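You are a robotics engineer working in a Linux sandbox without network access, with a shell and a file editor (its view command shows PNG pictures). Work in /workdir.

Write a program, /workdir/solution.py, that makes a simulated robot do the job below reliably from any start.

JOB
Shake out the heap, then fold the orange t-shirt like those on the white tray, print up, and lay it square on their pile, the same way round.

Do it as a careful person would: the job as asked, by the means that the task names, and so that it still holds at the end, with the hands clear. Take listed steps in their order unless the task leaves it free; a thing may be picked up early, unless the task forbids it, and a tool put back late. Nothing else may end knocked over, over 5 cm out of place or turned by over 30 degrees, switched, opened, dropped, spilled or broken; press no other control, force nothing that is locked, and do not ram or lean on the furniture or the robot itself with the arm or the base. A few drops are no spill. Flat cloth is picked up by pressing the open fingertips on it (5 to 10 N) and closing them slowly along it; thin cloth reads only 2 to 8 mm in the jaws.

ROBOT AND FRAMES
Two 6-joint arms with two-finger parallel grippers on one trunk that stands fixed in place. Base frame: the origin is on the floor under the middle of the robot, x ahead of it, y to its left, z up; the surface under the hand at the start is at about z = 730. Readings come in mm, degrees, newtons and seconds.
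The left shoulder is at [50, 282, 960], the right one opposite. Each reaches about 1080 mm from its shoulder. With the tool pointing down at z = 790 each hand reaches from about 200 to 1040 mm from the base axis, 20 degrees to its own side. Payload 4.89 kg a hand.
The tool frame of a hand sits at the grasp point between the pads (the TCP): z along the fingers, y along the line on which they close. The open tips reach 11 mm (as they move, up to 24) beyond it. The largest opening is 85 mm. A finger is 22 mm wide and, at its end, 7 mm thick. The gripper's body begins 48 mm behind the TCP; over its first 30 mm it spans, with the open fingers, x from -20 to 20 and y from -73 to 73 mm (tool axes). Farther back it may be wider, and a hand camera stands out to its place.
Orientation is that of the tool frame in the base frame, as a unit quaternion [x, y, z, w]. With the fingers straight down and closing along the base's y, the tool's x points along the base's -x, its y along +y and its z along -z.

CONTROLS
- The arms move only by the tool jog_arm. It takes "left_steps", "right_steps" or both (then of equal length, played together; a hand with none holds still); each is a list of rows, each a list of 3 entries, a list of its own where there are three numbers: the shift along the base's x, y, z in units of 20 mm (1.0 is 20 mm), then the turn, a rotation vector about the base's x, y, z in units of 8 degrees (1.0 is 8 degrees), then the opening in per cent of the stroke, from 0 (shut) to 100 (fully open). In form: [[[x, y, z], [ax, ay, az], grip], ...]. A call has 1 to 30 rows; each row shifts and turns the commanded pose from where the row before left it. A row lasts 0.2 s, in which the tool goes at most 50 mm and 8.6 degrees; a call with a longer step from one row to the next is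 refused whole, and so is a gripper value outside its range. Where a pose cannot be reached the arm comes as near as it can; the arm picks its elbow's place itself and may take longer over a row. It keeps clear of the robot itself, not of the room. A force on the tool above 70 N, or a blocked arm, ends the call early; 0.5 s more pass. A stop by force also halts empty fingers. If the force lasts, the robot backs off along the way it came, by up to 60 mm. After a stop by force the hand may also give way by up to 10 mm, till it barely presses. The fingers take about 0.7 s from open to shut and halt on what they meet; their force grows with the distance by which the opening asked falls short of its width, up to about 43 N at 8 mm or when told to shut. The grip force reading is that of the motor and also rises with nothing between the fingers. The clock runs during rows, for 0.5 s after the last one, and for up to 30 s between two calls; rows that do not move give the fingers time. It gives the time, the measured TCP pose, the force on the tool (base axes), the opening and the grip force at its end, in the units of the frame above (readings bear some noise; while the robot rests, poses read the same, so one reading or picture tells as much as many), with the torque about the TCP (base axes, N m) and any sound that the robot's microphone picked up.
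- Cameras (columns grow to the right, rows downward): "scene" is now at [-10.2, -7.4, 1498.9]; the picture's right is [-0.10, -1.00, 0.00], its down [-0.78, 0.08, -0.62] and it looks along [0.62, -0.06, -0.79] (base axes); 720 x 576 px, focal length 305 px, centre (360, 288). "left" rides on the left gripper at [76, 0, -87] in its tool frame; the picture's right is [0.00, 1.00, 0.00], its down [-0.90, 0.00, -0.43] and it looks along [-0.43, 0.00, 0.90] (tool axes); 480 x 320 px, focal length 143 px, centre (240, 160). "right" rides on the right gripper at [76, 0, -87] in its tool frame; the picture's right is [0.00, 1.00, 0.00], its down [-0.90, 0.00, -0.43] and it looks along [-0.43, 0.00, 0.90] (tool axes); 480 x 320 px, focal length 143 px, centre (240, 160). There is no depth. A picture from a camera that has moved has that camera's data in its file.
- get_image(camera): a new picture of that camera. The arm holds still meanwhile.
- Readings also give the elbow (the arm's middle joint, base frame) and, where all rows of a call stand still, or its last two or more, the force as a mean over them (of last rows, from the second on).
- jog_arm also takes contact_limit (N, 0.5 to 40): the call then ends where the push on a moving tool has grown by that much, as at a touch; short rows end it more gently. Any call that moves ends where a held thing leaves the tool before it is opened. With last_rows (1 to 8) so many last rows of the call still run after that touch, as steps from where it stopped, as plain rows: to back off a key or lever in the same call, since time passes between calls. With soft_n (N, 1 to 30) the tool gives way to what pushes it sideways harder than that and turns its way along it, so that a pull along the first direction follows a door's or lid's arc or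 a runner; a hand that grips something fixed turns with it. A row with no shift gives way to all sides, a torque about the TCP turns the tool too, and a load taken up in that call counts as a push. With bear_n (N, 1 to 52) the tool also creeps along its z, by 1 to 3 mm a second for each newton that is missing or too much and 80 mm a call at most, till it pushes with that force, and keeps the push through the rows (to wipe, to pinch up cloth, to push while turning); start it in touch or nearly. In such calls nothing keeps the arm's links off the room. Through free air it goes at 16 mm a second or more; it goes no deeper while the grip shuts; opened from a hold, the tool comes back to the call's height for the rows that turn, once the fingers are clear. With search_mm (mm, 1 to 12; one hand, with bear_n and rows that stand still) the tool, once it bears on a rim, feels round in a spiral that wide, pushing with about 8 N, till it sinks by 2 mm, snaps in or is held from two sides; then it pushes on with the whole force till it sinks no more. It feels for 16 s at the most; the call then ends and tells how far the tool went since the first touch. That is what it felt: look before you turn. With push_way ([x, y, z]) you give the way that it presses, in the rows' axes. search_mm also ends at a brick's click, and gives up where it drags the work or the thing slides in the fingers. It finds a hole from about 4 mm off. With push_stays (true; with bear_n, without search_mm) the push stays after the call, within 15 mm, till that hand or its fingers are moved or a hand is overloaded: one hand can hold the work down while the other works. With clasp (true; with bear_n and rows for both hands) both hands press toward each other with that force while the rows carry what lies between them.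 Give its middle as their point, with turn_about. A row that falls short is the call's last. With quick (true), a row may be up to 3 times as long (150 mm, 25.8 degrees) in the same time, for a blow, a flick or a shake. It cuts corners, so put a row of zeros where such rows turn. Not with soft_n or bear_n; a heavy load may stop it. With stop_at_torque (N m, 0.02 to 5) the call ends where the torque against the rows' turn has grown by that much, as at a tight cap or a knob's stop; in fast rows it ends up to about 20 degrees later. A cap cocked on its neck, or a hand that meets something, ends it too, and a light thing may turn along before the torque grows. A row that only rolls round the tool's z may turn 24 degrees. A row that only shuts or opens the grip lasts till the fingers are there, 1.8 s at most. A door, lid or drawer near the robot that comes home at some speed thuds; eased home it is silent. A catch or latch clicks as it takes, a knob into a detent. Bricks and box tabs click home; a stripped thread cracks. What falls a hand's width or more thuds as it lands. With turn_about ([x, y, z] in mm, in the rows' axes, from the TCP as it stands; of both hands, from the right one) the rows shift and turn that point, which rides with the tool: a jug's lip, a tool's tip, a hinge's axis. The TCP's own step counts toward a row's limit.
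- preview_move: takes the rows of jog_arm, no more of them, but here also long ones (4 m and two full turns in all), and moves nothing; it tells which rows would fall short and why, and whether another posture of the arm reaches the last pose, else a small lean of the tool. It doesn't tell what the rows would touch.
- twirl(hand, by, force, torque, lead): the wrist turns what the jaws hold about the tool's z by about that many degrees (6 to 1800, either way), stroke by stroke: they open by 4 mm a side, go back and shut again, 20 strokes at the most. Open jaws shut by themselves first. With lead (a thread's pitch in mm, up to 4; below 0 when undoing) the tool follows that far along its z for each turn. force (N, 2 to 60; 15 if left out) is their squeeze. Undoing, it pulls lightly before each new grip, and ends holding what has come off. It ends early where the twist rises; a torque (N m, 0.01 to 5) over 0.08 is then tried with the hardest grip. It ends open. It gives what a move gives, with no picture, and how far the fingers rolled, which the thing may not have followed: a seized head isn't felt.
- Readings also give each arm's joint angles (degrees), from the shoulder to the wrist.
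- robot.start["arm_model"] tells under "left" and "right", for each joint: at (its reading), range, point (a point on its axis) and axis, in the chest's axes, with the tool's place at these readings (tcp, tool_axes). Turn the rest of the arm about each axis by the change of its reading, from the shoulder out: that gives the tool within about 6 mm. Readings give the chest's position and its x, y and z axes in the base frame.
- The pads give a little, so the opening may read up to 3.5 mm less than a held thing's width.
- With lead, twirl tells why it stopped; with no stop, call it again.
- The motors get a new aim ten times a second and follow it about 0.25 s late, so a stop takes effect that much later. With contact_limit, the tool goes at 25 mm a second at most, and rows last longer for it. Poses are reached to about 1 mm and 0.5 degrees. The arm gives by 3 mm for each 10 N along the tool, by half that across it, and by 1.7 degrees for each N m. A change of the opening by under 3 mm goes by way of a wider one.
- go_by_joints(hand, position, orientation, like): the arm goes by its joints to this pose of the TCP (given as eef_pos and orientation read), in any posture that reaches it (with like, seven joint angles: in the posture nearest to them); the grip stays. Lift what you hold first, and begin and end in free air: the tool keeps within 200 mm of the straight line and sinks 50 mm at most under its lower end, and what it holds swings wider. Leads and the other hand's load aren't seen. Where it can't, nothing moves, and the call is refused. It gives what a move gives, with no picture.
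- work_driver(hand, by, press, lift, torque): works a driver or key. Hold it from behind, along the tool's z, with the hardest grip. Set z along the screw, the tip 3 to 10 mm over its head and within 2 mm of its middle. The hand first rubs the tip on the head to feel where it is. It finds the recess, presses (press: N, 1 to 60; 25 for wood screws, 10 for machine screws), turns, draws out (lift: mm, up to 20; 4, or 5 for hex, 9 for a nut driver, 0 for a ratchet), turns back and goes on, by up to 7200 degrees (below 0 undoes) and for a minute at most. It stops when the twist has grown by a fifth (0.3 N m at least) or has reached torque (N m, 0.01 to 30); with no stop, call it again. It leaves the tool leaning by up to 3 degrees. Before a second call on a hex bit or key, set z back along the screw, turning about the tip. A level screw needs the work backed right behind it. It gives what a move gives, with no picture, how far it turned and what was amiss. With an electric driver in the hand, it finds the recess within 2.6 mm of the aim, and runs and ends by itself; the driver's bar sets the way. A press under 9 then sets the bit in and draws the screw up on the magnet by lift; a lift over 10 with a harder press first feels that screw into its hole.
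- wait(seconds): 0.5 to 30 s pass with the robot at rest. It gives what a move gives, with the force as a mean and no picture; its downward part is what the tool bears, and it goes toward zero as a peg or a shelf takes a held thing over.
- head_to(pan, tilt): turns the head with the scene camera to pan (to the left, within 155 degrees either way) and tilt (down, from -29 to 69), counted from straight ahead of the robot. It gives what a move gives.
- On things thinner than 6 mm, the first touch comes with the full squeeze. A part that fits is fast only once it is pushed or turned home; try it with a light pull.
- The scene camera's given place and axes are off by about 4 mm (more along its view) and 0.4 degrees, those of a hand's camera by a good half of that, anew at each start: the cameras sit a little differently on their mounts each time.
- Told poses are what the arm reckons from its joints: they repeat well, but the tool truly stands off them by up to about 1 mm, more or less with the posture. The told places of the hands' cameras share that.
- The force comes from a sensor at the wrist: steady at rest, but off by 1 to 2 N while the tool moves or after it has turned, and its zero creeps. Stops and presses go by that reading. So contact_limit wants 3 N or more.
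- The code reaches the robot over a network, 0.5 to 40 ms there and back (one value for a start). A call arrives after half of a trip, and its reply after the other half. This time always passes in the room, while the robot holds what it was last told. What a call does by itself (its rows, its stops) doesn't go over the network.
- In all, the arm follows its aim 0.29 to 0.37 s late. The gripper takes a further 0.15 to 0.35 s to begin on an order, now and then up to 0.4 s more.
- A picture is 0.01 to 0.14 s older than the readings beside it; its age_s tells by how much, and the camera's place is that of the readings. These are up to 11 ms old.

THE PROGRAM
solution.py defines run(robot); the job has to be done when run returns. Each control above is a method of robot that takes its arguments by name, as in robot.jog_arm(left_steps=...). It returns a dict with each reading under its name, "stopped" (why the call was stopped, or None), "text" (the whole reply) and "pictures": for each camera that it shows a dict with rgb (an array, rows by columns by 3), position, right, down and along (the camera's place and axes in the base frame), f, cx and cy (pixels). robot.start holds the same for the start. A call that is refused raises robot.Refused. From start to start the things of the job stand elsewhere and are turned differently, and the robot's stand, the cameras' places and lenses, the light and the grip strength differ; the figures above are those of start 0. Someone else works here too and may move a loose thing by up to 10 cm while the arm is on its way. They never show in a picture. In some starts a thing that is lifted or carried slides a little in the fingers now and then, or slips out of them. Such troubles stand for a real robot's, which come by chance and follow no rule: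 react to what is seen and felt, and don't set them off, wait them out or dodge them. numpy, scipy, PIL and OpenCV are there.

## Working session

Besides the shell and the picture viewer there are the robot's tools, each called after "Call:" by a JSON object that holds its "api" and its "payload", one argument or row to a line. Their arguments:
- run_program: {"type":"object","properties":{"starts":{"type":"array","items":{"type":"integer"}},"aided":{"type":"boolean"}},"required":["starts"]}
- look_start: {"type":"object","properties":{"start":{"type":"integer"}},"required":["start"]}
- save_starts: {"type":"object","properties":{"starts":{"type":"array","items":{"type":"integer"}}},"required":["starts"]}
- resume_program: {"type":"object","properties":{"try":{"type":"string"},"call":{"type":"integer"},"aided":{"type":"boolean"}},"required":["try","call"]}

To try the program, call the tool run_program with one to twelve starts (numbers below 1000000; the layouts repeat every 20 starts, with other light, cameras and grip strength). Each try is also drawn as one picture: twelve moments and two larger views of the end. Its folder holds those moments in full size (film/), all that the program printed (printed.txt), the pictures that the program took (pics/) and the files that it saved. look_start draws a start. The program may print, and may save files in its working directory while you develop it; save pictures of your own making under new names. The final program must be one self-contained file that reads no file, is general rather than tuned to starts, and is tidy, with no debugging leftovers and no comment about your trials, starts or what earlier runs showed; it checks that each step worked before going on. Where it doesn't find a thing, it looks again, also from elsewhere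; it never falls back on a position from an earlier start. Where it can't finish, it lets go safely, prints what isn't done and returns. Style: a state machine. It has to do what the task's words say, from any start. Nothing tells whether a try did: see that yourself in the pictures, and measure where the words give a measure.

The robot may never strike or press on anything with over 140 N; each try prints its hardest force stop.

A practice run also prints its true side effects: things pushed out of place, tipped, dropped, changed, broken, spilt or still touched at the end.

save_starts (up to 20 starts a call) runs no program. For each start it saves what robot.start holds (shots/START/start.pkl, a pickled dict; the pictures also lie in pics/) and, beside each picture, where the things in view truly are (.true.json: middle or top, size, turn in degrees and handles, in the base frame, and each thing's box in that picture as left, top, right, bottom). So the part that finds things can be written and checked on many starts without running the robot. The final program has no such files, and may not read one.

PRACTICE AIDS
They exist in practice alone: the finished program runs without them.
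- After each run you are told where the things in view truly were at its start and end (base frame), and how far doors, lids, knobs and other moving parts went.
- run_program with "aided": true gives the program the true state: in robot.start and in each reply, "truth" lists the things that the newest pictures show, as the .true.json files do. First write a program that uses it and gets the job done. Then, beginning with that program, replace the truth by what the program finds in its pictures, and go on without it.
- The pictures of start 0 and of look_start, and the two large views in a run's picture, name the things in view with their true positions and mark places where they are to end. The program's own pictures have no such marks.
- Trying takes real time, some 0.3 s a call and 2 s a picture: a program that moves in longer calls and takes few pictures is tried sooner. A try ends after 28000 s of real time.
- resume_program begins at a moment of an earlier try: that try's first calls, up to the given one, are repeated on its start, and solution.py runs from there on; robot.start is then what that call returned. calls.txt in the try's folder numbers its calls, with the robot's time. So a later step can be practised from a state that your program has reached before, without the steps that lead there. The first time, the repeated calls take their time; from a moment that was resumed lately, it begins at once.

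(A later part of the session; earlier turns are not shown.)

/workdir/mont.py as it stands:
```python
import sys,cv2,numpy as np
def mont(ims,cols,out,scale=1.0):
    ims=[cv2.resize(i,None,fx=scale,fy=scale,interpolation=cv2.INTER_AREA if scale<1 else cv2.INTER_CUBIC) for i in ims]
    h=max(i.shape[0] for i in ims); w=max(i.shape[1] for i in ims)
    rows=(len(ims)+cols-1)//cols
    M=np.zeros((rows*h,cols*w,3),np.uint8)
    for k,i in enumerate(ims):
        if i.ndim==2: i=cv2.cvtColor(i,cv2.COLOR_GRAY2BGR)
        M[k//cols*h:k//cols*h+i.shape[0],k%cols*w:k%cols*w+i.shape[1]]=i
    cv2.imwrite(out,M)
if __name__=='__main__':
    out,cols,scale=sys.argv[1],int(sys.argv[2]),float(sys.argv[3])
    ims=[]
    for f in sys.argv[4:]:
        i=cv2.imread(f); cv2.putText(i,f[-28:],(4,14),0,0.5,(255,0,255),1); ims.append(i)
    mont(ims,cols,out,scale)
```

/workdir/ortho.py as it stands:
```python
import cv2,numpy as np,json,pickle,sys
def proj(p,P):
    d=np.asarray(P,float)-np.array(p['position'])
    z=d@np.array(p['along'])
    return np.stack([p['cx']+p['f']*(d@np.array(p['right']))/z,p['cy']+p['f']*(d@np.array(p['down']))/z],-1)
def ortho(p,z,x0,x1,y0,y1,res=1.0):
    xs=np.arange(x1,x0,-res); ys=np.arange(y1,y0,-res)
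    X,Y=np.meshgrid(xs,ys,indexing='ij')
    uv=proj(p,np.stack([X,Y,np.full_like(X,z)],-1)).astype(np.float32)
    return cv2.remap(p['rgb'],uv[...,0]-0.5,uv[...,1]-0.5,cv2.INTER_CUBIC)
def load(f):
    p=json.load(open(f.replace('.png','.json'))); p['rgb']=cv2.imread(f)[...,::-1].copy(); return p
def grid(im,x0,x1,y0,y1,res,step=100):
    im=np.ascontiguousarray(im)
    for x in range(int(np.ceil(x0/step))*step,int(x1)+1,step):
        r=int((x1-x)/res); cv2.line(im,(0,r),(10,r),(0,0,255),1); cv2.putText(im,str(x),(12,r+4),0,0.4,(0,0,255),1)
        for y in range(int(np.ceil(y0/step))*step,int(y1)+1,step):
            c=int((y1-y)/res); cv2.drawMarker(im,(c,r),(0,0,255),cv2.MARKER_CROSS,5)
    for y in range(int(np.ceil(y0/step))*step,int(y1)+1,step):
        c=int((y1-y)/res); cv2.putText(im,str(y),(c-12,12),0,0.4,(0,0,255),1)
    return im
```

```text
truly, at the start (base frame, mm): orange club t-shirt middle [556.0, -50.0, 765.0], its own corners (two of the hem, then the upper outer ends) [[637.0, -55.0, 732.0], [561.0, -73.0, 731.0], [539.0, 48.0, 731.0], [617.0, -123.0, 733.0]], the middle of its top edge [465.0, 3.0, 731.0], 17% lying open; folded orange t-shirt middle [404.0, -320.0, 786.0], turned -75.0 degrees; folded orange t-shirt middle [410.0, -321.0, 765.0], turned -73.0 degrees; folded orange t-shirt middle [414.0, -313.0, 744.0], turned -76.0 degrees; gray shirt tote middle [831.0, -478.0, 772.0], turned 96.0 degrees; white shirt tray middle [409.0, -322.0, 735.0], turned -75.0 degrees
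truly, at the end (base frame, mm): orange club t-shirt middle [387.0, 130.0, 739.0], its own corners (two of the hem, then the upper outer ends) [[523.0, 229.0, 743.0], [332.0, 393.0, 736.0], [607.0, 151.0, 734.0], [350.0, -10.0, 751.0]], the middle of its top edge [417.0, -58.0, 734.0], 53% lying open; folded orange t-shirt middle [404.0, -320.0, 786.0], turned -75.0 degrees; folded orange t-shirt middle [410.0, -321.0, 765.0], turned -73.0 degrees; folded orange t-shirt middle [414.0, -313.0, 744.0], turned -76.0 degrees; white shirt tray middle [409.0, -322.0, 735.0], turned -75.0 degrees
 sim 2.3 real 30.4 None [('r', [540.6, -150.1, 994.9], 7.2, [0.6, 0.1, -0.4]), ('l', [500.4, 249.7, 949.8], 85.2, [0.0, 0.3, 0.6])]
LOOK scene 23:31:08 ([[564.0, -54.0, 731.0], [535.0, 171.0, 732.0], [465.0, 34.0, 731.0], [558.0, -149.0, 971.0]], [544.0, -160.0, 840.0], 0.25, 990.0)
LOOK left 23:31:09 ([[564.0, -54.0, 731.0], [535.0, 171.0, 732.0], [465.0, 34.0, 731.0], [558.0, -149.0, 971.0]], [544.0, -161.0, 840.0], 0.25, 990.0)
jog 4 {} sim 2.2 real 22.3 None [('l', [533.0, 151.4, 799.9], 42.8, [0.3, 0.0, 0.4])]
jog 3 {} sim 1.3 real 14.1 None [('l', [533.3, 150.1, 754.8], 44.4, [-1.8, -1.8, 10.9])]
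jog 4 {} sim 2.7 real 39.3 None [('l', [534.2, 150.1, 757.3], 6.0, [-2.8, -1.3, 18.9])]
LOOK left 23:32:26 ([[564.0, -54.0, 731.0], [533.0, 152.0, 731.0], [465.0, 34.0, 731.0], [558.0, -149.0, 971.0]], [542.0, -164.0, 840.0], 0.25, 991.0)
jog 12 {} sim 3.1 real 41.0 None [('l', [518.2, 243.5, 1273.4], 4.8, [0.6, -0.5, -0.3]), ('r', [520.0, -142.9, 1280.4], 7.2, [0.7, 0.2, -0.9])]
LOOK scene 23:33:08 ([[530.0, 107.0, 1049.0], [517.0, 245.0, 1246.0], [480.0, 30.0, 935.0], [538.0, -142.0, 1257.0]], [512.0, -162.0, 1121.0], 0.2, 1276.0)
LOOK left 23:33:10 ([[531.0, 107.0, 1049.0], [517.0, 245.0, 1247.0], [480.0, 30.0, 935.0], [538.0, -142.0, 1257.0]], [512.0, -162.0, 1121.0], 0.21, 1276.0)
LOOK right 23:33:10 ([[532.0, 107.0, 1049.0], [517.0, 245.0, 1247.0], [480.0, 30.0, 935.0], [538.0, -142.0, 1257.0]], [512.0, -162.0, 1121.0], 0.21, 1276.0)
jog 6 {} sim 2.0 real 23.5 None [('l', [680.9, 373.7, 1120.9], 4.8, [-0.6, -0.3, -0.2]), ('r', [680.7, -12.6, 1120.4], 7.2, [-0.7, -0.1, 0.1])]
jog 11 {} sim 2.9 real 40.1 None [('l', [329.6, 373.6, 769.8], 4.8, [-0.4, -0.5, -0.1]), ('r', [329.5, -12.9, 769.9], 7.2, [0.9, 0.5, 1.5])]
jog 1 {} sim 1.6 real 18.3 None [('l', [330.0, 373.7, 779.5], 51.6, [-0.6, 0.5, -0.5]), ('r', [329.9, -13.0, 779.7], 50.8, [0.2, -0.2, -0.5])]
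jog 10 {} sim 2.7 real 15.6 None [('l', [500.5, 399.4, 1150.2], 85.2, [-1.6, 0.2, 0.7]), ('r', [500.2, -199.5, 1148.9], 84.8, [-0.1, 0.2, -0.1])]
LOOK scene 23:34:49 ([[523.0, 229.0, 743.0], [332.0, 393.0, 736.0], [607.0, 151.0, 734.0], [350.0, -10.0, 751.0]], [417.0, -58.0, 734.0], 0.53, 774.0)
LOOK left 23:34:50 ([[523.0, 229.0, 743.0], [332.0, 393.0, 736.0], [607.0, 151.0, 734.0], [350.0, -10.0, 751.0]], [417.0, -58.0, 734.0], 0.53, 774.0)
LOOK right 23:34:50 ([[523.0, 229.0, 743.0], [332.0, 393.0, 736.0], [607.0, 151.0, 734.0], [350.0, -10.0, 751.0]], [417.0, -58.0, 734.0], 0.53, 774.0)
T1 23:34:50

start 4: the program ran to its end; ended at 54 s after 41 calls; force stops 0; side effects: none; picture: runs/005_start4/film.png
truly, at the start (base frame, mm): orange club t-shirt middle [574.0, 20.0, 765.0], its own corners (two of the hem, then the upper outer ends) [[493.0, 25.0, 732.0], [569.0, 43.0, 731.0], [591.0, -78.0, 731.0], [513.0, 93.0, 733.0]], the middle of its top edge [665.0, -33.0, 731.0], 17% lying open; folded orange t-shirt middle [421.0, -310.0, 786.0], turned -71.0 degrees; folded orange t-shirt middle [427.0, -314.0, 765.0], turned -70.0 degrees; folded orange t-shirt middle [431.0, -304.0, 744.0], turned -73.0 degrees; white shirt tray middle [426.0, -311.0, 735.0], turned -71.0 degrees; gray shirt tote middle [820.0, -487.0, 772.0], turned 91.0 degrees
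truly, at the end (base frame, mm): orange club t-shirt middle [349.0, 205.0, 743.0], its own corners (two of the hem, then the upper outer ends) [[373.0, 262.0, 764.0], [348.0, 399.0, 739.0], [389.0, 397.0, 757.0], [314.0, -60.0, 740.0]], the middle of its top edge [424.0, 157.0, 736.0], 37% lying open; folded orange t-shirt middle [421.0, -310.0, 786.0], turned -71.0 degrees; folded orange t-shirt middle [427.0, -314.0, 765.0], turned -70.0 degrees; folded orange t-shirt middle [431.0, -304.0, 744.0], turned -73.0 degrees; white shirt tray middle [426.0, -311.0, 735.0], turned -71.0 degrees
3.0, 125.0, 732.0], [593.0, 121.0, 746.0], [522.0, -151.0, 1023.0]], [590.0, -106.0, 825.0], 0.22, 1052.0)
LOOK left 23:30:40 ([[587.0, 10.0, 750.0], [523.0, 125.0, 732.0], [593.0, 121.0, 746.0], [522.0, -151.0, 1023.0]], [590.0, -106.0, 825.0], 0.22, 1052.0)
jog 5 {} sim 1.6 real 18.2 None [('l', [523.7, 105.5, 800.6], 85.2, [0.0, 0.8, -0.7])]
jog 2 {} sim 1.1 real 13.4 None [('l', [525.4, 105.1, 749.4], 85.2, [-0.9, -0.6, 4.5])]
jog 9 {'bear_n': 7} sim 3.8 real 65.9 None [('l', [526.3, 103.9, 762.6], 7.9, [0.7, -3.2, 7.7])]
LOOK left 23:32:18 ([[587.0, 42.0, 751.0], [535.0, 107.0, 734.0], [579.0, 133.0, 750.0], [521.0, -151.0, 1022.0]], [589.0, -79.0, 825.0], 0.21, 1052.0)
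jog 12 {} sim 3.1 real 56.9 None [('l', [518.5, 262.1, 1276.1], 8.4, [0.0, -15.7, -0.7]), ('r', [519.7, -161.2, 1280.2], 5.2, [0.0, 15.8, -0.6])]
jog 5 {'quick': True} sim 1.6 real 31.3 None [('l', [517.9, 261.6, 1276.7], 8.4, [0.0, -16.6, -0.6]), ('r', [519.4, -161.5, 1280.3], 5.2, [-0.3, 15.6, -0.7])]
LOOK scene 23:33:48 ([[573.0, 201.0, 1254.0], [526.0, 265.0, 1249.0], [554.0, 281.0, 1234.0], [501.0, -163.0, 1262.0]], [558.0, 47.0, 1180.0], 0.22, 1291.0)
LOOK left 23:33:49 ([[573.0, 201.0, 1254.0], [526.0, 265.0, 1249.0], [554.0, 281.0, 1234.0], [502.0, -163.0, 1262.0]], [558.0, 47.0, 1180.0], 0.22, 1291.0)
LOOK right 23:33:50 ([[574.0, 201.0, 1254.0], [526.0, 265.0, 1248.0], [555.0, 281.0, 1234.0], [502.0, -163.0, 1262.0]], [559.0, 47.0, 1180.0], 0.22, 1291.0)
jog 6 {} sim 1.9 real 33.0 None [('l', [680.3, 391.2, 1120.3], 8.4, [0.2, -15.1, -1.1]), ('r', [679.9, -30.6, 1120.9], 5.2, [-0.1, 14.6, -0.2])]
jog 11 {} sim 2.8 real 49.7 None [('l', [331.0, 391.8, 771.3], 8.4, [0.3, -16.7, 0.9]), ('r', [332.6, -31.7, 771.2], 5.2, [-0.1, 15.8, 0.8])]
jog 1 {} sim 1.4 real 20.1 None [('l', [330.7, 395.9, 779.9], 51.1, [-0.3, -0.2, 0.0]), ('r', [328.9, -36.7, 777.2], 51.1, [0.1, -0.1, -0.4])]
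jog 10 {} sim 2.7 real 13.5 None [('l', [500.0, 399.4, 1151.1], 85.2, [0.7, -0.3, -0.9]), ('r', [499.6, -199.4, 1150.8], 85.2, [0.0, -0.4, -0.2])]
LOOK scene 23:35:48 ([[373.0, 262.0, 764.0], [348.0, 399.0, 739.0], [389.0, 397.0, 757.0], [314.0, -60.0, 740.0]], [424.0, 157.0, 736.0], 0.37, 776.0)
LOOK left 23:35:49 ([[373.0, 262.0, 764.0], [348.0, 399.0, 739.0], [389.0, 397.0, 757.0], [314.0, -60.0, 740.0]], [424.0, 157.0, 736.0], 0.37, 776.0)
LOOK right 23:35:49 ([[373.0, 262.0, 764.0], [348.0, 399.0, 739.0], [389.0, 397.0, 757.0], [314.0, -60.0, 740.0]], [424.0, 157.0, 736.0], 0.37, 776.0)
T1 23:35:49

start 5: the program ran to its end; ended at 52 s after 41 calls; force stops 0; side effects: none; picture: runs/005_start5/film.png
truly, at the start (base frame, mm): orange club t-shirt middle [574.0, 20.0, 765.0], its own corners (two of the hem, then the upper outer ends) [[493.0, 25.0, 732.0], [569.0, 43.0, 731.0], [591.0, -78.0, 731.0], [513.0, 93.0, 733.0]], the middle of its top edge [665.0, -33.0, 731.0], 17% lying open; folded orange t-shirt middle [376.0, -357.0, 786.0], turned -100.0 degrees; folded orange t-shirt middle [377.0, -371.0, 765.0], turned -99.0 degrees; folded orange t-shirt middle [384.0, -367.0, 744.0], turned -102.0 degrees; white shirt tray middle [380.0, -361.0, 735.0], turned -100.0 degrees
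truly, at the end (base frame, mm): orange club t-shirt middle [391.0, 210.0, 745.0], its own corners (two of the hem, then the upper outer ends) [[505.0, 244.0, 732.0], [323.0, 427.0, 734.0], [339.0, 428.0, 756.0], [316.0, -60.0, 741.0]], the middle of its top edge [437.0, 176.0, 759.0], 35% lying open; folded orange t-shirt middle [376.0, -357.0, 786.0], turned -100.0 degrees; folded orange t-shirt middle [377.0, -371.0, 765.0], turned -99.0 degrees
0:23 ([[523.0, 50.0, 755.0], [528.0, 142.0, 732.0], [541.0, 128.0, 750.0], [527.0, -150.0, 1055.0]], [618.0, -99.0, 827.0], 0.25, 1068.0)
LOOK left 23:30:24 ([[523.0, 50.0, 754.0], [528.0, 142.0, 732.0], [541.0, 128.0, 750.0], [527.0, -150.0, 1055.0]], [618.0, -99.0, 827.0], 0.25, 1068.0)
jog 5 {} sim 1.8 real 17.0 None [('l', [530.3, 121.2, 800.7], 43.2, [-0.2, 0.4, 0.4])]
jog 3 {} sim 2.2 real 20.8 None [('l', [531.1, 123.0, 753.7], 55.6, [1.2, 0.3, 3.7])]
jog 1 {} sim 1.5 real 18.7 None [('l', [531.9, 121.8, 757.6], 4.8, [-0.3, -2.3, 12.4])]
LOOK left 23:31:22 ([[521.0, 70.0, 763.0], [530.0, 122.0, 733.0], [535.0, 120.0, 755.0], [527.0, -150.0, 1055.0]], [613.0, -90.0, 827.0], 0.24, 1068.0)
jog 12 {} sim 3.1 real 36.7 None [('l', [518.9, 283.3, 1274.0], 4.4, [0.0, -0.2, -0.7]), ('r', [521.3, -181.7, 1279.8], 3.2, [-0.1, 0.6, -1.0])]
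jog 5 {'quick': True} sim 1.7 real 18.8 None [('l', [518.2, 284.0, 1274.3], 4.4, [0.5, 0.6, -0.6]), ('r', [520.7, -181.5, 1280.3], 3.2, [0.0, 0.0, -0.7])]
LOOK scene 23:32:19 ([[451.0, 90.0, 1004.0], [517.0, 284.0, 1250.0], [522.0, 282.0, 1271.0], [508.0, -182.0, 1260.0]], [577.0, 44.0, 1164.0], 0.27, 1274.0)
LOOK left 23:32:20 ([[451.0, 91.0, 1004.0], [517.0, 284.0, 1250.0], [522.0, 282.0, 1271.0], [508.0, -182.0, 1260.0]], [576.0, 44.0, 1163.0], 0.27, 1274.0)
LOOK right 23:32:21 ([[451.0, 91.0, 1003.0], [517.0, 284.0, 1250.0], [522.0, 282.0, 1271.0], [508.0, -182.0, 1260.0]], [575.0, 44.0, 1162.0], 0.26, 1274.0)
jog 6 {} sim 1.9 real 19.0 None [('l', [680.6, 413.9, 1121.2], 4.4, [-0.3, 0.2, 0.5]), ('r', [679.0, -51.5, 1119.9], 3.2, [-0.1, 0.6, 0.3])]
jog 11 {} sim 2.9 real 33.7 None [('l', [332.7, 413.3, 772.8], 4.4, [0.6, 0.4, 0.5]), ('r', [331.2, -51.7, 769.6], 3.2, [-0.5, 0.9, 0.1])]
jog 1 {} sim 1.7 real 16.5 None [('l', [331.8, 414.3, 775.2], 50.8, [0.2, 0.8, 0.1]), ('r', [330.1, -52.1, 780.4], 51.2, [-0.5, 0.0, -0.4])]
jog 10 {} sim 2.7 real 8.8 None [('l', [499.4, 399.4, 1150.5], 85.2, [-0.1, 0.4, 0.3]), ('r', [499.8, -199.8, 1150.2], 85.2, [-0.7, 0.2, -0.4])]
LOOK scene 23:33:40 ([[505.0, 244.0, 732.0], [323.0, 427.0, 734.0], [339.0, 428.0, 756.0], [316.0, -60.0, 741.0]], [437.0, 176.0, 759.0], 0.35, 771.0)
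LOOK left 23:33:41 ([[505.0, 244.0, 732.0], [323.0, 427.0, 734.0], [339.0, 428.0, 756.0], [316.0, -60.0, 741.0]], [437.0, 176.0, 759.0], 0.35, 771.0)
LOOK right 23:33:41 ([[505.0, 244.0, 732.0], [323.0, 427.0, 734.0], [339.0, 428.0, 756.0], [316.0, -60.0, 741.0]], [437.0, 176.0, 759.0], 0.35, 771.0)
T1 23:33:41

start 6: the program ran to its end; ended at 52 s after 41 calls; force stops 0; side effects: none; picture: runs/005_start6/film.png
truly, at the start (base frame, mm): orange club t-shirt middle [574.0, 20.0, 765.0], its own corners (two of the hem, then the upper outer ends) [[493.0, 25.0, 732.0], [569.0, 43.0, 731.0], [591.0, -78.0, 731.0], [513.0, 93.0, 733.0]], the middle of its top edge [665.0, -33.0, 731.0], 17% lying open; folded orange t-shirt middle [378.0, -304.0, 786.0], turned -82.0 degrees; folded orange t-shirt middle [385.0, -305.0, 765.0], turned -81.0 degrees; folded orange t-shirt middle [390.0, -299.0, 744.0], turned -84.0 degrees; white shirt tray middle [383.0, -307.0, 735.0], turned -83.0 degrees; gray shirt tote middle [806.0, -444.0, 772.0], turned 84.0 degrees
truly, at the end (base frame, mm): orange club t-shirt middle [379.0, 229.0, 741.0], its own corners (two of the hem, then the upper outer ends) [[550.0, 247.0, 732.0], [342.0, 435.0, 739.0], [322.0, 443.0, 746.0], [327.0, -51.0, 737.0]], the middle of its top edge [402.0, 195.0, 754.0], 43% lying open; folded orange t-shirt middle [378.0, -304.0, 786.0], turned -82.0 degrees; folded orange t-shirt middle [385.0, -305.0, 765.0], turned -81.0 degrees; folded orange t-shirt middle [390.0, -299.0, 744.0], turned -84.0 degrees; white shirt tray middle [383.0, -307.0, 735.0], turned -83.0 degrees
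26 ([[577.0, 39.0, 763.0], [551.0, 130.0, 732.0], [538.0, 136.0, 754.0], [530.0, -150.0, 1070.0]], [612.0, -100.0, 836.0], 0.23, 1083.0)
LOOK left 23:29:27 ([[577.0, 39.0, 763.0], [551.0, 130.0, 732.0], [538.0, 135.0, 754.0], [530.0, -150.0, 1070.0]], [613.0, -100.0, 835.0], 0.23, 1083.0)
jog 5 {} sim 1.7 real 15.9 None [('l', [551.4, 109.8, 799.9], 42.5, [-0.1, 0.0, 0.3])]
jog 3 {} sim 1.2 real 15.6 None [('l', [551.7, 110.2, 759.1], 42.5, [0.0, 0.0, 5.3])]
jog 1 {} sim 5.7 real 78.5 None [('l', [552.1, 110.0, 760.6], 5.9, [0.5, -0.7, 7.7])]
LOOK left 23:31:19 ([[579.0, 55.0, 761.0], [561.0, 113.0, 731.0], [540.0, 112.0, 734.0], [530.0, -150.0, 1070.0]], [609.0, -90.0, 836.0], 0.23, 1083.0)
jog 12 {} sim 3.0 real 42.7 None [('l', [519.0, 292.4, 1276.5], 4.7, [0.3, -1.5, -1.3]), ('r', [520.0, -192.0, 1279.7], 2.0, [-0.4, 1.6, -0.6])]
jog 5 {'quick': True} sim 1.7 real 20.4 None [('l', [518.9, 292.8, 1277.2], 4.7, [0.2, -1.6, -0.5]), ('r', [519.7, -192.6, 1281.1], 2.0, [-0.3, 1.5, -0.6])]
LOOK scene 23:32:23 ([[469.0, 103.0, 992.0], [528.0, 294.0, 1246.0], [508.0, 294.0, 1250.0], [510.0, -193.0, 1256.0]], [559.0, 57.0, 1190.0], 0.24, 1272.0)
LOOK left 23:32:24 ([[467.0, 103.0, 993.0], [529.0, 294.0, 1246.0], [508.0, 294.0, 1250.0], [510.0, -193.0, 1256.0]], [556.0, 57.0, 1189.0], 0.24, 1272.0)
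LOOK right 23:32:25 ([[466.0, 103.0, 993.0], [529.0, 294.0, 1246.0], [508.0, 294.0, 1250.0], [510.0, -193.0, 1256.0]], [555.0, 57.0, 1188.0], 0.24, 1272.0)
jog 6 {} sim 1.9 real 21.3 None [('l', [680.7, 423.4, 1120.7], 4.7, [-0.3, -2.2, 0.0]), ('r', [680.3, -62.2, 1119.1], 2.0, [-0.9, 1.4, 0.0])]
jog 11 {} sim 2.8 real 34.7 None [('l', [332.3, 421.7, 771.8], 4.7, [0.7, -0.9, 0.1]), ('r', [330.3, -62.7, 770.4], 2.0, [0.4, 1.0, 0.3])]
jog 1 {} sim 1.6 real 19.2 None [('l', [332.4, 421.6, 773.1], 51.1, [0.0, 0.3, 0.1]), ('r', [330.1, -63.0, 780.3], 50.7, [-0.4, 0.1, 0.1])]
jog 9 {} sim 2.4 real 13.7 None [('l', [499.9, 400.1, 1150.9], 85.0, [-0.1, 0.3, 0.1]), ('r', [500.0, -199.3, 1149.8], 85.0, [-0.2, -0.3, 0.0])]
LOOK scene 23:33:55 ([[550.0, 247.0, 732.0], [342.0, 435.0, 739.0], [322.0, 443.0, 746.0], [327.0, -51.0, 737.0]], [402.0, 195.0, 754.0], 0.43, 770.0)
LOOK left 23:33:56 ([[550.0, 247.0, 732.0], [342.0, 435.0, 739.0], [322.0, 443.0, 746.0], [327.0, -51.0, 737.0]], [402.0, 195.0, 754.0], 0.43, 770.0)
LOOK right 23:33:57 ([[550.0, 247.0, 732.0], [342.0, 435.0, 739.0], [322.0, 443.0, 746.0], [327.0, -51.0, 737.0]], [402.0, 195.0, 754.0], 0.43, 770.0)
T1 23:33:57

start 7: the program ran to its end; ended at 57 s after 41 calls; force stops 0; side effects: none; picture: runs/005_start7/film.png
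truly, at the start (base frame, mm): orange club t-shirt middle [674.0, -80.0, 765.0], its own corners (two of the hem, then the upper outer ends) [[593.0, -75.0, 732.0], [669.0, -57.0, 731.0], [691.0, -178.0, 731.0], [613.0, -7.0, 733.0]], the middle of its top edge [765.0, -133.0, 731.0], 17% lying open; folded orange t-shirt middle [490.0, -389.0, 786.0], turned -70.0 degrees; folded orange t-shirt middle [496.0, -394.0, 765.0], turned -69.0 degrees; folded orange t-shirt middle [500.0, -384.0, 744.0], turned -71.0 degrees; white shirt tray middle [495.0, -390.0, 735.0], turned -70.0 degrees; gray shirt tote middle [883.0, -555.0, 772.0], turned 76.0 degrees
truly, at the end (base frame, mm): orange club t-shirt middle [374.0, 203.0, 741.0], its own corners (two of the hem, then the upper outer ends) [[435.0, 265.0, 765.0], [326.0, 417.0, 737.0], [369.0, 421.0, 750.0], [316.0, -61.0, 731.0]], the middle of its top edge [451.0, 174.0, 745.0], 38% lying open; folded orange t-shirt middle [490.0, -389.0, 786.0], turned -70.0 degrees; folded orange t-shirt middle [496.0, -394.0, 765.0], turned -69.0 degrees; folded orange t-shirt middle [500.0, -384.0, 744.0], turned -71.0 degrees
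, 44.0, 765.0], [517.0, 152.0, 732.0], [550.0, 146.0, 741.0], [524.0, -154.0, 1019.0]], [622.0, -86.0, 803.0], 0.25, 1046.0)
LOOK left 23:31:24 ([[526.0, 44.0, 765.0], [517.0, 152.0, 732.0], [550.0, 146.0, 741.0], [524.0, -154.0, 1019.0]], [623.0, -87.0, 803.0], 0.25, 1046.0)
jog 4 {} sim 1.6 real 16.5 None [('l', [519.7, 132.6, 800.4], 42.9, [-0.1, -0.2, -0.3])]
jog 3 {} sim 1.3 real 15.0 None [('l', [521.0, 131.8, 754.5], 43.7, [-1.7, -2.0, 10.7])]
jog 4 {} sim 3.1 real 39.6 None [('l', [521.9, 131.3, 756.6], 3.7, [-0.8, -3.4, 16.6])]
LOOK left 23:32:37 ([[517.0, 60.0, 768.0], [516.0, 131.0, 735.0], [542.0, 138.0, 749.0], [523.0, -154.0, 1019.0]], [614.0, -76.0, 802.0], 0.24, 1046.0)
jog 12 {} sim 3.1 real 42.6 None [('l', [518.0, 272.7, 1272.6], 3.7, [0.2, -1.8, -0.2]), ('r', [520.6, -170.7, 1279.7], 4.4, [-0.2, 0.4, -1.0])]
jog 5 {'quick': True} sim 1.7 real 21.1 None [('l', [518.0, 273.2, 1273.1], 3.7, [-0.6, -1.4, -0.4]), ('r', [520.3, -170.9, 1279.5], 4.4, [0.1, 0.4, -1.0])]
LOOK scene 23:33:42 ([[588.0, 137.0, 1169.0], [512.0, 273.0, 1251.0], [556.0, 274.0, 1259.0], [504.0, -174.0, 1246.0]], [574.0, 46.0, 1140.0], 0.29, 1275.0)
LOOK left 23:33:43 ([[588.0, 137.0, 1169.0], [512.0, 273.0, 1251.0], [556.0, 275.0, 1259.0], [504.0, -174.0, 1246.0]], [574.0, 46.0, 1140.0], 0.29, 1274.0)
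LOOK right 23:33:44 ([[588.0, 137.0, 1169.0], [512.0, 273.0, 1251.0], [556.0, 275.0, 1259.0], [504.0, -174.0, 1246.0]], [574.0, 46.0, 1140.0], 0.29, 1274.0)
jog 6 {} sim 2.9 real 32.9 None [('l', [679.9, 402.7, 1119.9], 3.7, [-0.2, -0.9, -0.1]), ('r', [680.2, -41.1, 1120.6], 4.4, [0.1, 0.5, -0.2])]
jog 11 {} sim 3.8 real 47.2 None [('l', [333.4, 402.9, 773.4], 3.7, [0.0, -0.7, 0.6]), ('r', [331.1, -40.6, 769.0], 4.4, [0.0, 0.1, 0.4])]
jog 1 {} sim 1.6 real 16.6 None [('l', [330.7, 403.1, 777.6], 50.7, [0.5, -0.1, 0.4]), ('r', [329.6, -40.6, 780.1], 51.4, [-0.2, -0.3, -0.4])]
jog 10 {} sim 2.7 real 4.1 None [('l', [499.7, 399.6, 1149.3], 85.1, [0.3, -0.2, -0.3]), ('r', [499.4, -200.0, 1150.0], 85.1, [0.2, 0.1, 0.0])]
LOOK scene 23:35:26 ([[435.0, 265.0, 765.0], [326.0, 417.0, 737.0], [369.0, 421.0, 750.0], [316.0, -61.0, 731.0]], [451.0, 174.0, 745.0], 0.38, 765.0)
LOOK left 23:35:26 ([[435.0, 265.0, 765.0], [326.0, 417.0, 737.0], [369.0, 421.0, 750.0], [316.0, -61.0, 731.0]], [451.0, 174.0, 745.0], 0.38, 765.0)
LOOK right 23:35:27 ([[435.0, 265.0, 765.0], [326.0, 417.0, 737.0], [369.0, 421.0, 750.0], [316.0, -61.0, 731.0]], [451.0, 174.0, 745.0], 0.38, 765.0)
T1 23:35:27

start 8: the program ran to its end; ended at 58 s after 41 calls; force stops 0; side effects: none; picture: runs/005_start8/film.png
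truly, at the start (base frame, mm): orange club t-shirt middle [556.0, 0.0, 765.0], its own corners (two of the hem, then the upper outer ends) [[637.0, -4.0, 732.0], [561.0, -23.0, 731.0], [539.0, 98.0, 731.0], [617.0, -73.0, 733.0]], the middle of its top edge [465.0, 53.0, 731.0], 17% lying open; gray shirt tote middle [793.0, -467.0, 772.0], turned 76.0 degrees; folded orange t-shirt middle [386.0, -367.0, 786.0], turned -73.0 degrees; folded orange t-shirt middle [392.0, -369.0, 765.0], turned -72.0 degrees; folded orange t-shirt middle [396.0, -359.0, 744.0], turned -75.0 degrees; white shirt tray middle [391.0, -368.0, 735.0], turned -73.0 degrees
truly, at the end (base frame, mm): orange club t-shirt middle [375.0, 139.0, 742.0], its own corners (two of the hem, then the upper outer ends) [[493.0, 244.0, 741.0], [332.0, 388.0, 732.0], [576.0, 190.0, 731.0], [342.0, -6.0, 760.0]], the middle of its top edge [404.0, -33.0, 737.0], 45% lying open; folded orange t-shirt middle [386.0, -367.0, 786.0], turned -73.0 degrees; folded orange t-shirt middle [392.0, -369.0, 765.0], turned -72.0 degrees; folded orange t-shirt middle [396.0, -359.0, 744.0], turned -75.0 degrees
[607.0, 11.0, 745.0], [598.0, 135.0, 732.0], [454.0, 92.0, 731.0], [550.0, -151.0, 947.0]], [501.0, -153.0, 806.0], 0.27, 967.0)
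LOOK left 23:31:31 ([[607.0, 11.0, 745.0], [598.0, 135.0, 732.0], [454.0, 92.0, 731.0], [550.0, -151.0, 947.0]], [501.0, -155.0, 805.0], 0.26, 967.0)
jog 5 {} sim 1.9 real 26.4 None [('l', [590.9, 116.4, 799.8], 84.7, [0.2, 0.1, -0.4])]
jog 2 {} sim 1.1 real 14.8 None [('l', [591.4, 115.9, 748.6], 84.7, [0.1, -0.2, 0.9])]
jog 9 {'bear_n': 7} sim 4.2 real 64.8 None [('l', [591.3, 115.3, 757.6], 4.2, [1.1, -1.6, 7.0])]
LOOK left 23:33:18 ([[612.0, 45.0, 746.0], [594.0, 117.0, 737.0], [446.0, 80.0, 731.0], [550.0, -151.0, 947.0]], [502.0, -161.0, 806.0], 0.27, 967.0)
jog 12 {} sim 3.1 real 46.6 None [('l', [519.8, 225.0, 1275.3], 4.2, [0.3, -0.5, -0.8]), ('r', [520.1, -124.1, 1279.3], 9.5, [-0.6, 0.3, -0.9])]
jog 5 {'quick': True} sim 2.6 real 40.8 None [('l', [520.9, 225.2, 1275.6], 4.2, [-0.1, -0.4, 0.0]), ('r', [520.7, -124.2, 1279.2], 9.5, [-0.3, 0.1, -0.7])]
LOOK scene 23:34:48 ([[552.0, 120.0, 1081.0], [524.0, 227.0, 1255.0], [502.0, 67.0, 964.0], [531.0, -125.0, 1268.0]], [485.0, -145.0, 1128.0], 0.19, 1288.0)
LOOK left 23:34:49 ([[549.0, 120.0, 1081.0], [524.0, 227.0, 1255.0], [503.0, 67.0, 964.0], [531.0, -125.0, 1268.0]], [484.0, -144.0, 1128.0], 0.19, 1288.0)
LOOK right 23:34:50 ([[544.0, 121.0, 1081.0], [524.0, 227.0, 1255.0], [503.0, 67.0, 965.0], [531.0, -125.0, 1268.0]], [483.0, -144.0, 1128.0], 0.19, 1288.0)
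jog 6 {} sim 2.8 real 34.4 None [('l', [678.8, 355.4, 1122.0], 4.2, [0.0, 0.0, -0.2]), ('r', [678.9, 5.5, 1120.5], 9.5, [-0.4, 0.5, -0.8])]
jog 11 {} sim 3.8 real 40.3 None [('l', [330.2, 355.4, 768.8], 4.2, [0.0, -0.3, 0.4]), ('r', [330.3, 6.2, 770.1], 9.5, [0.2, -0.1, 0.7])]
jog 1 {} sim 1.4 real 12.0 None [('l', [330.4, 355.1, 779.8], 50.9, [-0.2, 0.2, -0.6]), ('r', [330.2, 5.2, 779.6], 51.7, [-0.2, -0.1, -0.3])]
jog 10 {} sim 2.7 real 7.1 None [('l', [500.6, 399.8, 1150.6], 84.7, [-0.5, 0.3, -0.1]), ('r', [500.4, -199.6, 1149.2], 85.1, [-0.7, -0.1, -0.2])]
LOOK scene 23:36:25 ([[493.0, 244.0, 741.0], [332.0, 388.0, 732.0], [576.0, 190.0, 731.0], [342.0, -6.0, 760.0]], [404.0, -33.0, 737.0], 0.45, 781.0)
LOOK left 23:36:26 ([[493.0, 244.0, 741.0], [332.0, 388.0, 732.0], [576.0, 190.0, 731.0], [342.0, -6.0, 760.0]], [404.0, -33.0, 737.0], 0.45, 781.0)
LOOK right 23:36:26 ([[493.0, 244.0, 741.0], [332.0, 388.0, 732.0], [576.0, 190.0, 731.0], [342.0, -6.0, 760.0]], [404.0, -33.0, 737.0], 0.45, 781.0)
T1 23:36:26

start 9: the program ran to its end; ended at 55 s after 41 calls; force stops 0; side effects: none; picture: runs/005_start9/film.png
truly, at the start (base frame, mm): orange club t-shirt middle [574.0, 20.0, 765.0], its own corners (two of the hem, then the upper outer ends) [[493.0, 25.0, 732.0], [569.0, 43.0, 731.0], [591.0, -78.0, 731.0], [513.0, 93.0, 733.0]], the middle of its top edge [665.0, -33.0, 731.0], 17% lying open; folded orange t-shirt middle [372.0, -366.0, 786.0], turned -84.0 degrees; folded orange t-shirt middle [378.0, -367.0, 765.0], turned -82.0 degrees; folded orange t-shirt middle [384.0, -362.0, 744.0], turned -85.0 degrees; white shirt tray middle [377.0, -369.0, 735.0], turned -84.0 degrees; gray shirt tote middle [822.0, -393.0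, 772.0], turned 98.0 degrees
truly, at the end (base frame, mm): orange club t-shirt middle [375.0, 208.0, 741.0], its own corners (two of the hem, then the upper outer ends) [[522.0, 219.0, 751.0], [329.0, 396.0, 735.0], [421.0, 424.0, 739.0], [318.0, -44.0, 731.0]], the middle of its top edge [495.0, 151.0, 732.0], 44% lying open; folded orange t-shirt middle [372.0, -366.0, 786.0], turned -84.0 degrees; folded orange t-shirt middle [378.0, -367.0, 765.0], turned -82.0 degrees
1.0, -93.0, 731.0], [544.0, 155.0, 732.0], [607.0, 133.0, 733.0], [526.0, -152.0, 998.0]], [591.0, -114.0, 763.0], 0.3, 1023.0)
LOOK left 23:31:49 ([[621.0, -93.0, 731.0], [544.0, 155.0, 732.0], [607.0, 133.0, 733.0], [526.0, -152.0, 998.0]], [591.0, -114.0, 763.0], 0.3, 1023.0)
jog 5 {} sim 1.8 real 18.7 None [('l', [543.5, 135.6, 799.6], 42.3, [0.0, -1.6, -0.3])]
jog 3 {} sim 1.5 real 18.7 None [('l', [544.2, 134.2, 755.4], 42.9, [-1.0, -0.4, 7.6])]
jog 1 {} sim 3.3 real 51.6 None [('l', [544.6, 133.9, 757.8], 4.9, [0.4, -2.1, 10.3])]
LOOK left 23:33:20 ([[622.0, -93.0, 731.0], [545.0, 143.0, 731.0], [622.0, 139.0, 731.0], [526.0, -152.0, 998.0]], [588.0, -114.0, 761.0], 0.3, 1024.0)
jog 12 {} sim 3.1 real 39.7 None [('l', [518.9, 259.4, 1274.4], 4.9, [-0.9, -0.4, -0.3]), ('r', [520.0, -159.2, 1279.5], 6.7, [-1.0, 0.2, -0.3])]
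jog 5 {'quick': True} sim 1.7 real 24.5 None [('l', [518.7, 259.3, 1274.6], 4.9, [0.1, -1.3, 0.7]), ('r', [519.6, -159.5, 1279.5], 6.7, [-0.6, 0.8, -0.5])]
LOOK scene 23:34:25 ([[591.0, 87.0, 1068.0], [519.0, 258.0, 1237.0], [510.0, 270.0, 1185.0], [505.0, -161.0, 1250.0]], [553.0, 23.0, 1087.0], 0.23, 1276.0)
LOOK left 23:34:26 ([[586.0, 87.0, 1066.0], [519.0, 258.0, 1237.0], [511.0, 271.0, 1185.0], [505.0, -161.0, 1250.0]], [548.0, 23.0, 1087.0], 0.22, 1276.0)
LOOK right 23:34:27 ([[583.0, 88.0, 1065.0], [519.0, 258.0, 1237.0], [513.0, 272.0, 1184.0], [505.0, -161.0, 1250.0]], [546.0, 23.0, 1087.0], 0.22, 1276.0)
jog 6 {} sim 1.9 real 21.2 None [('l', [680.2, 389.6, 1120.2], 4.9, [-0.3, -1.3, -0.2]), ('r', [679.6, -29.0, 1119.8], 6.7, [-0.4, 0.7, -0.1])]
jog 11 {} sim 3.0 real 32.4 None [('l', [331.5, 389.6, 771.9], 4.9, [0.7, -0.5, 0.2]), ('r', [330.7, -28.9, 770.8], 6.7, [-0.5, 1.2, -0.2])]
jog 1 {} sim 1.5 real 13.7 None [('l', [329.7, 389.4, 780.7], 51.6, [0.3, -0.1, -0.7]), ('r', [329.5, -30.2, 780.1], 50.8, [0.0, 0.0, -0.3])]
jog 10 {} sim 2.8 real 5.1 None [('l', [499.8, 399.6, 1149.1], 85.3, [0.0, -0.2, 0.0]), ('r', [500.3, -200.0, 1149.5], 84.7, [-0.7, -0.4, 0.3])]
LOOK scene 23:35:41 ([[522.0, 219.0, 751.0], [329.0, 396.0, 735.0], [421.0, 424.0, 739.0], [318.0, -44.0, 731.0]], [495.0, 151.0, 732.0], 0.44, 770.0)
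LOOK left 23:35:41 ([[522.0, 219.0, 751.0], [329.0, 396.0, 735.0], [421.0, 424.0, 739.0], [318.0, -44.0, 731.0]], [495.0, 151.0, 732.0], 0.44, 770.0)
LOOK right 23:35:42 ([[522.0, 219.0, 751.0], [329.0, 396.0, 735.0], [421.0, 424.0, 739.0], [318.0, -44.0, 731.0]], [495.0, 151.0, 732.0], 0.44, 770.0)
T1 23:35:42

start 10: the program ran to its end; ended at 60 s after 41 calls; force stops 0; side effects: none; picture: runs/005_start10/film.png
truly, at the start (base frame, mm): orange club t-shirt middle [574.0, 20.0, 765.0], its own corners (two of the hem, then the upper outer ends) [[493.0, 25.0, 732.0], [569.0, 43.0, 731.0], [591.0, -78.0, 731.0], [513.0, 93.0, 733.0]], the middle of its top edge [665.0, -33.0, 731.0], 17% lying open; folded orange t-shirt middle [398.0, -358.0, 786.0], turned -107.0 degrees; folded orange t-shirt middle [399.0, -371.0, 765.0], turned -105.0 degrees; folded orange t-shirt middle [406.0, -364.0, 744.0], turned -108.0 degrees; white shirt tray middle [402.0, -362.0, 735.0], turned -107.0 degrees
truly, at the end (base frame, mm): orange club t-shirt middle [357.0, 213.0, 744.0], its own corners (two of the hem, then the upper outer ends) [[383.0, 265.0, 777.0], [329.0, 431.0, 732.0], [277.0, 417.0, 745.0], [318.0, -53.0, 732.0]], the middle of its top edge [423.0, 182.0, 749.0], 36% lying open; folded orange t-shirt middle [398.0, -358.0, 786.0], turned -107.0 degrees; folded orange t-shirt middle [399.0, -371.0, 765.0], turned -105.0 degrees; folded orange t-shirt middle [406.0, -364.0, 744.0], turned -108.0 degrees
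[589.0, 24.0, 762.0], [545.0, 137.0, 733.0], [490.0, 138.0, 742.0], [524.0, -152.0, 1036.0]], [592.0, -92.0, 809.0], 0.24, 1054.0)
LOOK left 23:31:52 ([[589.0, 24.0, 762.0], [545.0, 137.0, 733.0], [490.0, 138.0, 742.0], [523.0, -152.0, 1036.0]], [592.0, -92.0, 809.0], 0.24, 1054.0)
jog 5 {} sim 1.6 real 15.2 None [('l', [543.5, 117.9, 800.0], 42.8, [0.0, -0.2, 0.4])]
jog 3 {} sim 1.3 real 10.5 None [('l', [544.6, 116.9, 757.6], 42.8, [0.2, -0.2, 0.6])]
jog 1 {} sim 3.2 real 43.1 None [('l', [544.6, 116.7, 758.0], 4.5, [0.3, -1.1, 2.5])]
LOOK left 23:33:02 ([[592.0, 39.0, 762.0], [546.0, 118.0, 731.0], [505.0, 148.0, 749.0], [523.0, -152.0, 1036.0]], [593.0, -75.0, 813.0], 0.24, 1054.0)
jog 12 {} sim 3.0 real 37.5 None [('l', [519.6, 276.7, 1278.7], 4.5, [0.6, -1.0, -0.2]), ('r', [520.6, -175.0, 1279.7], 4.8, [0.0, 0.6, -0.3])]
jog 5 {'quick': True} sim 2.5 real 36.7 None [('l', [521.3, 276.7, 1278.4], 4.5, [0.1, -0.7, 0.1]), ('r', [520.7, -175.3, 1280.2], 4.8, [-0.3, 0.7, -0.5])]
LOOK scene 23:34:18 ([[557.0, 136.0, 1228.0], [523.0, 278.0, 1251.0], [475.0, 298.0, 1259.0], [504.0, -177.0, 1254.0]], [572.0, 54.0, 1174.0], 0.29, 1273.0)
LOOK left 23:34:19 ([[557.0, 136.0, 1228.0], [523.0, 278.0, 1251.0], [475.0, 298.0, 1259.0], [504.0, -177.0, 1254.0]], [572.0, 53.0, 1174.0], 0.29, 1273.0)
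LOOK right 23:34:20 ([[557.0, 136.0, 1228.0], [523.0, 278.0, 1251.0], [475.0, 298.0, 1260.0], [504.0, -177.0, 1254.0]], [572.0, 53.0, 1174.0], 0.29, 1273.0)
jog 6 {} sim 2.7 real 28.2 None [('l', [678.6, 406.4, 1120.4], 4.5, [-0.1, -1.1, -0.8]), ('r', [679.8, -45.0, 1120.0], 4.8, [-0.2, 0.6, -0.2])]
jog 11 {} sim 3.6 real 39.3 None [('l', [332.9, 406.5, 772.3], 4.5, [0.4, -1.3, 0.3]), ('r', [329.8, -45.4, 770.6], 4.8, [0.0, 0.0, 0.0])]
jog 1 {} sim 1.5 real 13.3 None [('l', [330.7, 406.8, 776.5], 51.5, [-0.1, -0.7, -0.3]), ('r', [329.8, -45.1, 779.1], 50.7, [0.0, -0.1, -0.1])]
jog 10 {} sim 2.6 real 8.8 None [('l', [499.2, 400.0, 1150.6], 85.1, [0.1, -0.3, -0.4]), ('r', [500.1, -200.8, 1150.3], 85.1, [0.1, 0.1, 0.1])]
LOOK scene 23:35:51 ([[383.0, 265.0, 777.0], [329.0, 431.0, 732.0], [277.0, 417.0, 745.0], [318.0, -53.0, 732.0]], [423.0, 182.0, 749.0], 0.36, 777.0)
LOOK left 23:35:52 ([[383.0, 265.0, 777.0], [329.0, 431.0, 732.0], [277.0, 417.0, 745.0], [318.0, -53.0, 732.0]], [423.0, 182.0, 749.0], 0.36, 777.0)
LOOK right 23:35:52 ([[383.0, 265.0, 777.0], [329.0, 431.0, 732.0], [277.0, 417.0, 745.0], [318.0, -53.0, 732.0]], [423.0, 182.0, 749.0], 0.36, 777.0)
T1 23:35:52

start 11: the program ran to its end; ended at 58 s after 41 calls; force stops 0; side effects: none; picture: runs/005_start11/film.png
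truly, at the start (base frame, mm): orange club t-shirt middle [556.0, 0.0, 765.0], its own corners (two of the hem, then the upper outer ends) [[637.0, -5.0, 732.0], [561.0, -23.0, 731.0], [539.0, 98.0, 731.0], [617.0, -73.0, 733.0]], the middle of its top edge [465.0, 53.0, 731.0], 17% lying open; folded orange t-shirt middle [416.0, -327.0, 786.0], turned -110.0 degrees; folded orange t-shirt middle [416.0, -337.0, 765.0], turned -109.0 degrees; folded orange t-shirt middle [423.0, -331.0, 744.0], turned -112.0 degrees; white shirt tray middle [420.0, -332.0, 735.0], turned -111.0 degrees
truly, at the end (base frame, mm): orange club t-shirt middle [395.0, 126.0, 743.0], its own corners (two of the hem, then the upper outer ends) [[511.0, 238.0, 732.0], [335.0, 392.0, 732.0], [605.0, 148.0, 733.0], [354.0, -12.0, 748.0]], the middle of its top edge [411.0, -54.0, 732.0], 46% lying open; folded orange t-shirt middle [416.0, -327.0, 786.0], turned -110.0 degrees; folded orange t-shirt middle [416.0, -337.0, 765.0], turned -109.0 degrees; folded orange t-shirt middle [423.0, -331.0, 744.0], turned -112.0 degrees; white shirt tray middle [420.0, -332.0, 735.0], turned -111.0 degrees
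7 ([[596.0, -17.0, 731.0], [607.0, 152.0, 732.0], [492.0, 48.0, 731.0], [557.0, -150.0, 939.0]], [480.0, -186.0, 821.0], 0.28, 965.0)
LOOK left 23:31:48 ([[596.0, -17.0, 731.0], [607.0, 152.0, 732.0], [492.0, 48.0, 731.0], [557.0, -150.0, 939.0]], [480.0, -186.0, 821.0], 0.28, 965.0)
jog 5 {} sim 2.3 real 30.3 None [('l', [600.2, 134.2, 800.0], 42.5, [-0.4, 0.2, -0.2])]
jog 3 {} sim 1.2 real 16.8 None [('l', [600.5, 132.6, 753.8], 42.9, [-1.6, -0.4, 7.0])]
jog 4 {} sim 3.2 real 46.0 None [('l', [601.4, 131.7, 756.0], 3.5, [-1.0, -3.1, 11.4])]
LOOK left 23:33:23 ([[597.0, -12.0, 731.0], [605.0, 133.0, 732.0], [491.0, 48.0, 731.0], [557.0, -150.0, 939.0]], [481.0, -186.0, 821.0], 0.27, 965.0)
jog 12 {} sim 3.8 real 51.9 None [('l', [518.8, 232.2, 1275.7], 3.5, [-0.3, -0.2, -0.7]), ('r', [519.9, -131.3, 1279.8], 8.4, [-0.2, 0.9, -0.1])]
jog 5 {'quick': True} sim 2.5 real 36.2 None [('l', [519.3, 232.4, 1275.3], 3.5, [0.0, -0.3, -0.5]), ('r', [521.6, -130.6, 1278.3], 8.4, [-0.3, 0.8, -0.1])]
LOOK scene 23:34:53 ([[531.0, 111.0, 1058.0], [523.0, 234.0, 1251.0], [509.0, 36.0, 948.0], [540.0, -132.0, 1246.0]], [458.0, -168.0, 1127.0], 0.2, 1272.0)
LOOK left 23:34:53 ([[532.0, 111.0, 1058.0], [523.0, 234.0, 1251.0], [510.0, 36.0, 948.0], [540.0, -132.0, 1246.0]], [459.0, -168.0, 1127.0], 0.2, 1272.0)
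LOOK right 23:34:54 ([[532.0, 111.0, 1058.0], [523.0, 234.0, 1251.0], [510.0, 36.0, 948.0], [540.0, -132.0, 1246.0]], [459.0, -168.0, 1127.0], 0.2, 1272.0)
jog 6 {} sim 2.7 real 30.4 None [('l', [678.4, 361.6, 1120.2], 3.5, [-0.4, -0.5, -0.8]), ('r', [678.4, -2.2, 1122.3], 8.4, [-0.7, 1.0, -0.5])]
jog 11 {} sim 3.7 real 35.3 None [('l', [331.0, 363.3, 770.3], 3.5, [0.0, -0.8, 0.1]), ('r', [329.6, -0.7, 770.7], 8.4, [0.6, 0.6, 1.5])]
jog 1 {} sim 2.3 real 15.6 None [('l', [329.5, 362.6, 780.3], 50.8, [-0.3, -0.1, 0.0]), ('r', [330.6, 0.0, 778.2], 51.3, [-0.8, 0.2, 0.0])]
jog 10 {} sim 2.7 real 8.6 None [('l', [500.1, 400.1, 1150.8], 84.7, [0.0, -0.1, 0.1]), ('r', [499.4, -200.0, 1150.2], 85.1, [-0.6, 0.9, -0.5])]
LOOK scene 23:36:25 ([[511.0, 238.0, 732.0], [335.0, 392.0, 732.0], [605.0, 148.0, 733.0], [354.0, -12.0, 748.0]], [411.0, -54.0, 732.0], 0.46, 773.0)
LOOK left 23:36:26 ([[511.0, 238.0, 732.0], [335.0, 392.0, 732.0], [605.0, 148.0, 733.0], [354.0, -12.0, 748.0]], [411.0, -54.0, 732.0], 0.46, 773.0)
LOOK right 23:36:26 ([[511.0, 238.0, 732.0], [335.0, 392.0, 732.0], [605.0, 148.0, 733.0], [354.0, -12.0, 748.0]], [411.0, -54.0, 732.0], 0.46, 773.0)
T1 23:36:26
```

```bash
cd /workdir; ls runs/005_start0/pics | grep png | tr '\n' ' '; python3 -c "
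from ortho import *
from mont import mont
import glob
ims=[]
for s in range(12):
    f=sorted(glob.glob(f'runs/005_start{s}/pics/*scene.png'))[-1]
    p=load(f)
    ims.append(grid(ortho(p,735,180,700,-180,520,1.5),180,700,-180,520,1.5)[...,::-1])
mont(ims,4,'v/a.png')
"; python3 mont.py v/b.png 5 0.55 $(ls runs/005_start1/pics/*.png | tail -n +4)
```

```text
000_left.png 000_right.png 000_scene.png 006_scene.png 007_right.png 010_scene.png 011_right.png 016_right.png 019_scene.png 020_right.png 021_left.png 024_scene.png 025_left.png 030_left.png 032_scene.png 033_left.png 034_right.png 040_scene.png 041_left.png 042_right.png 
```

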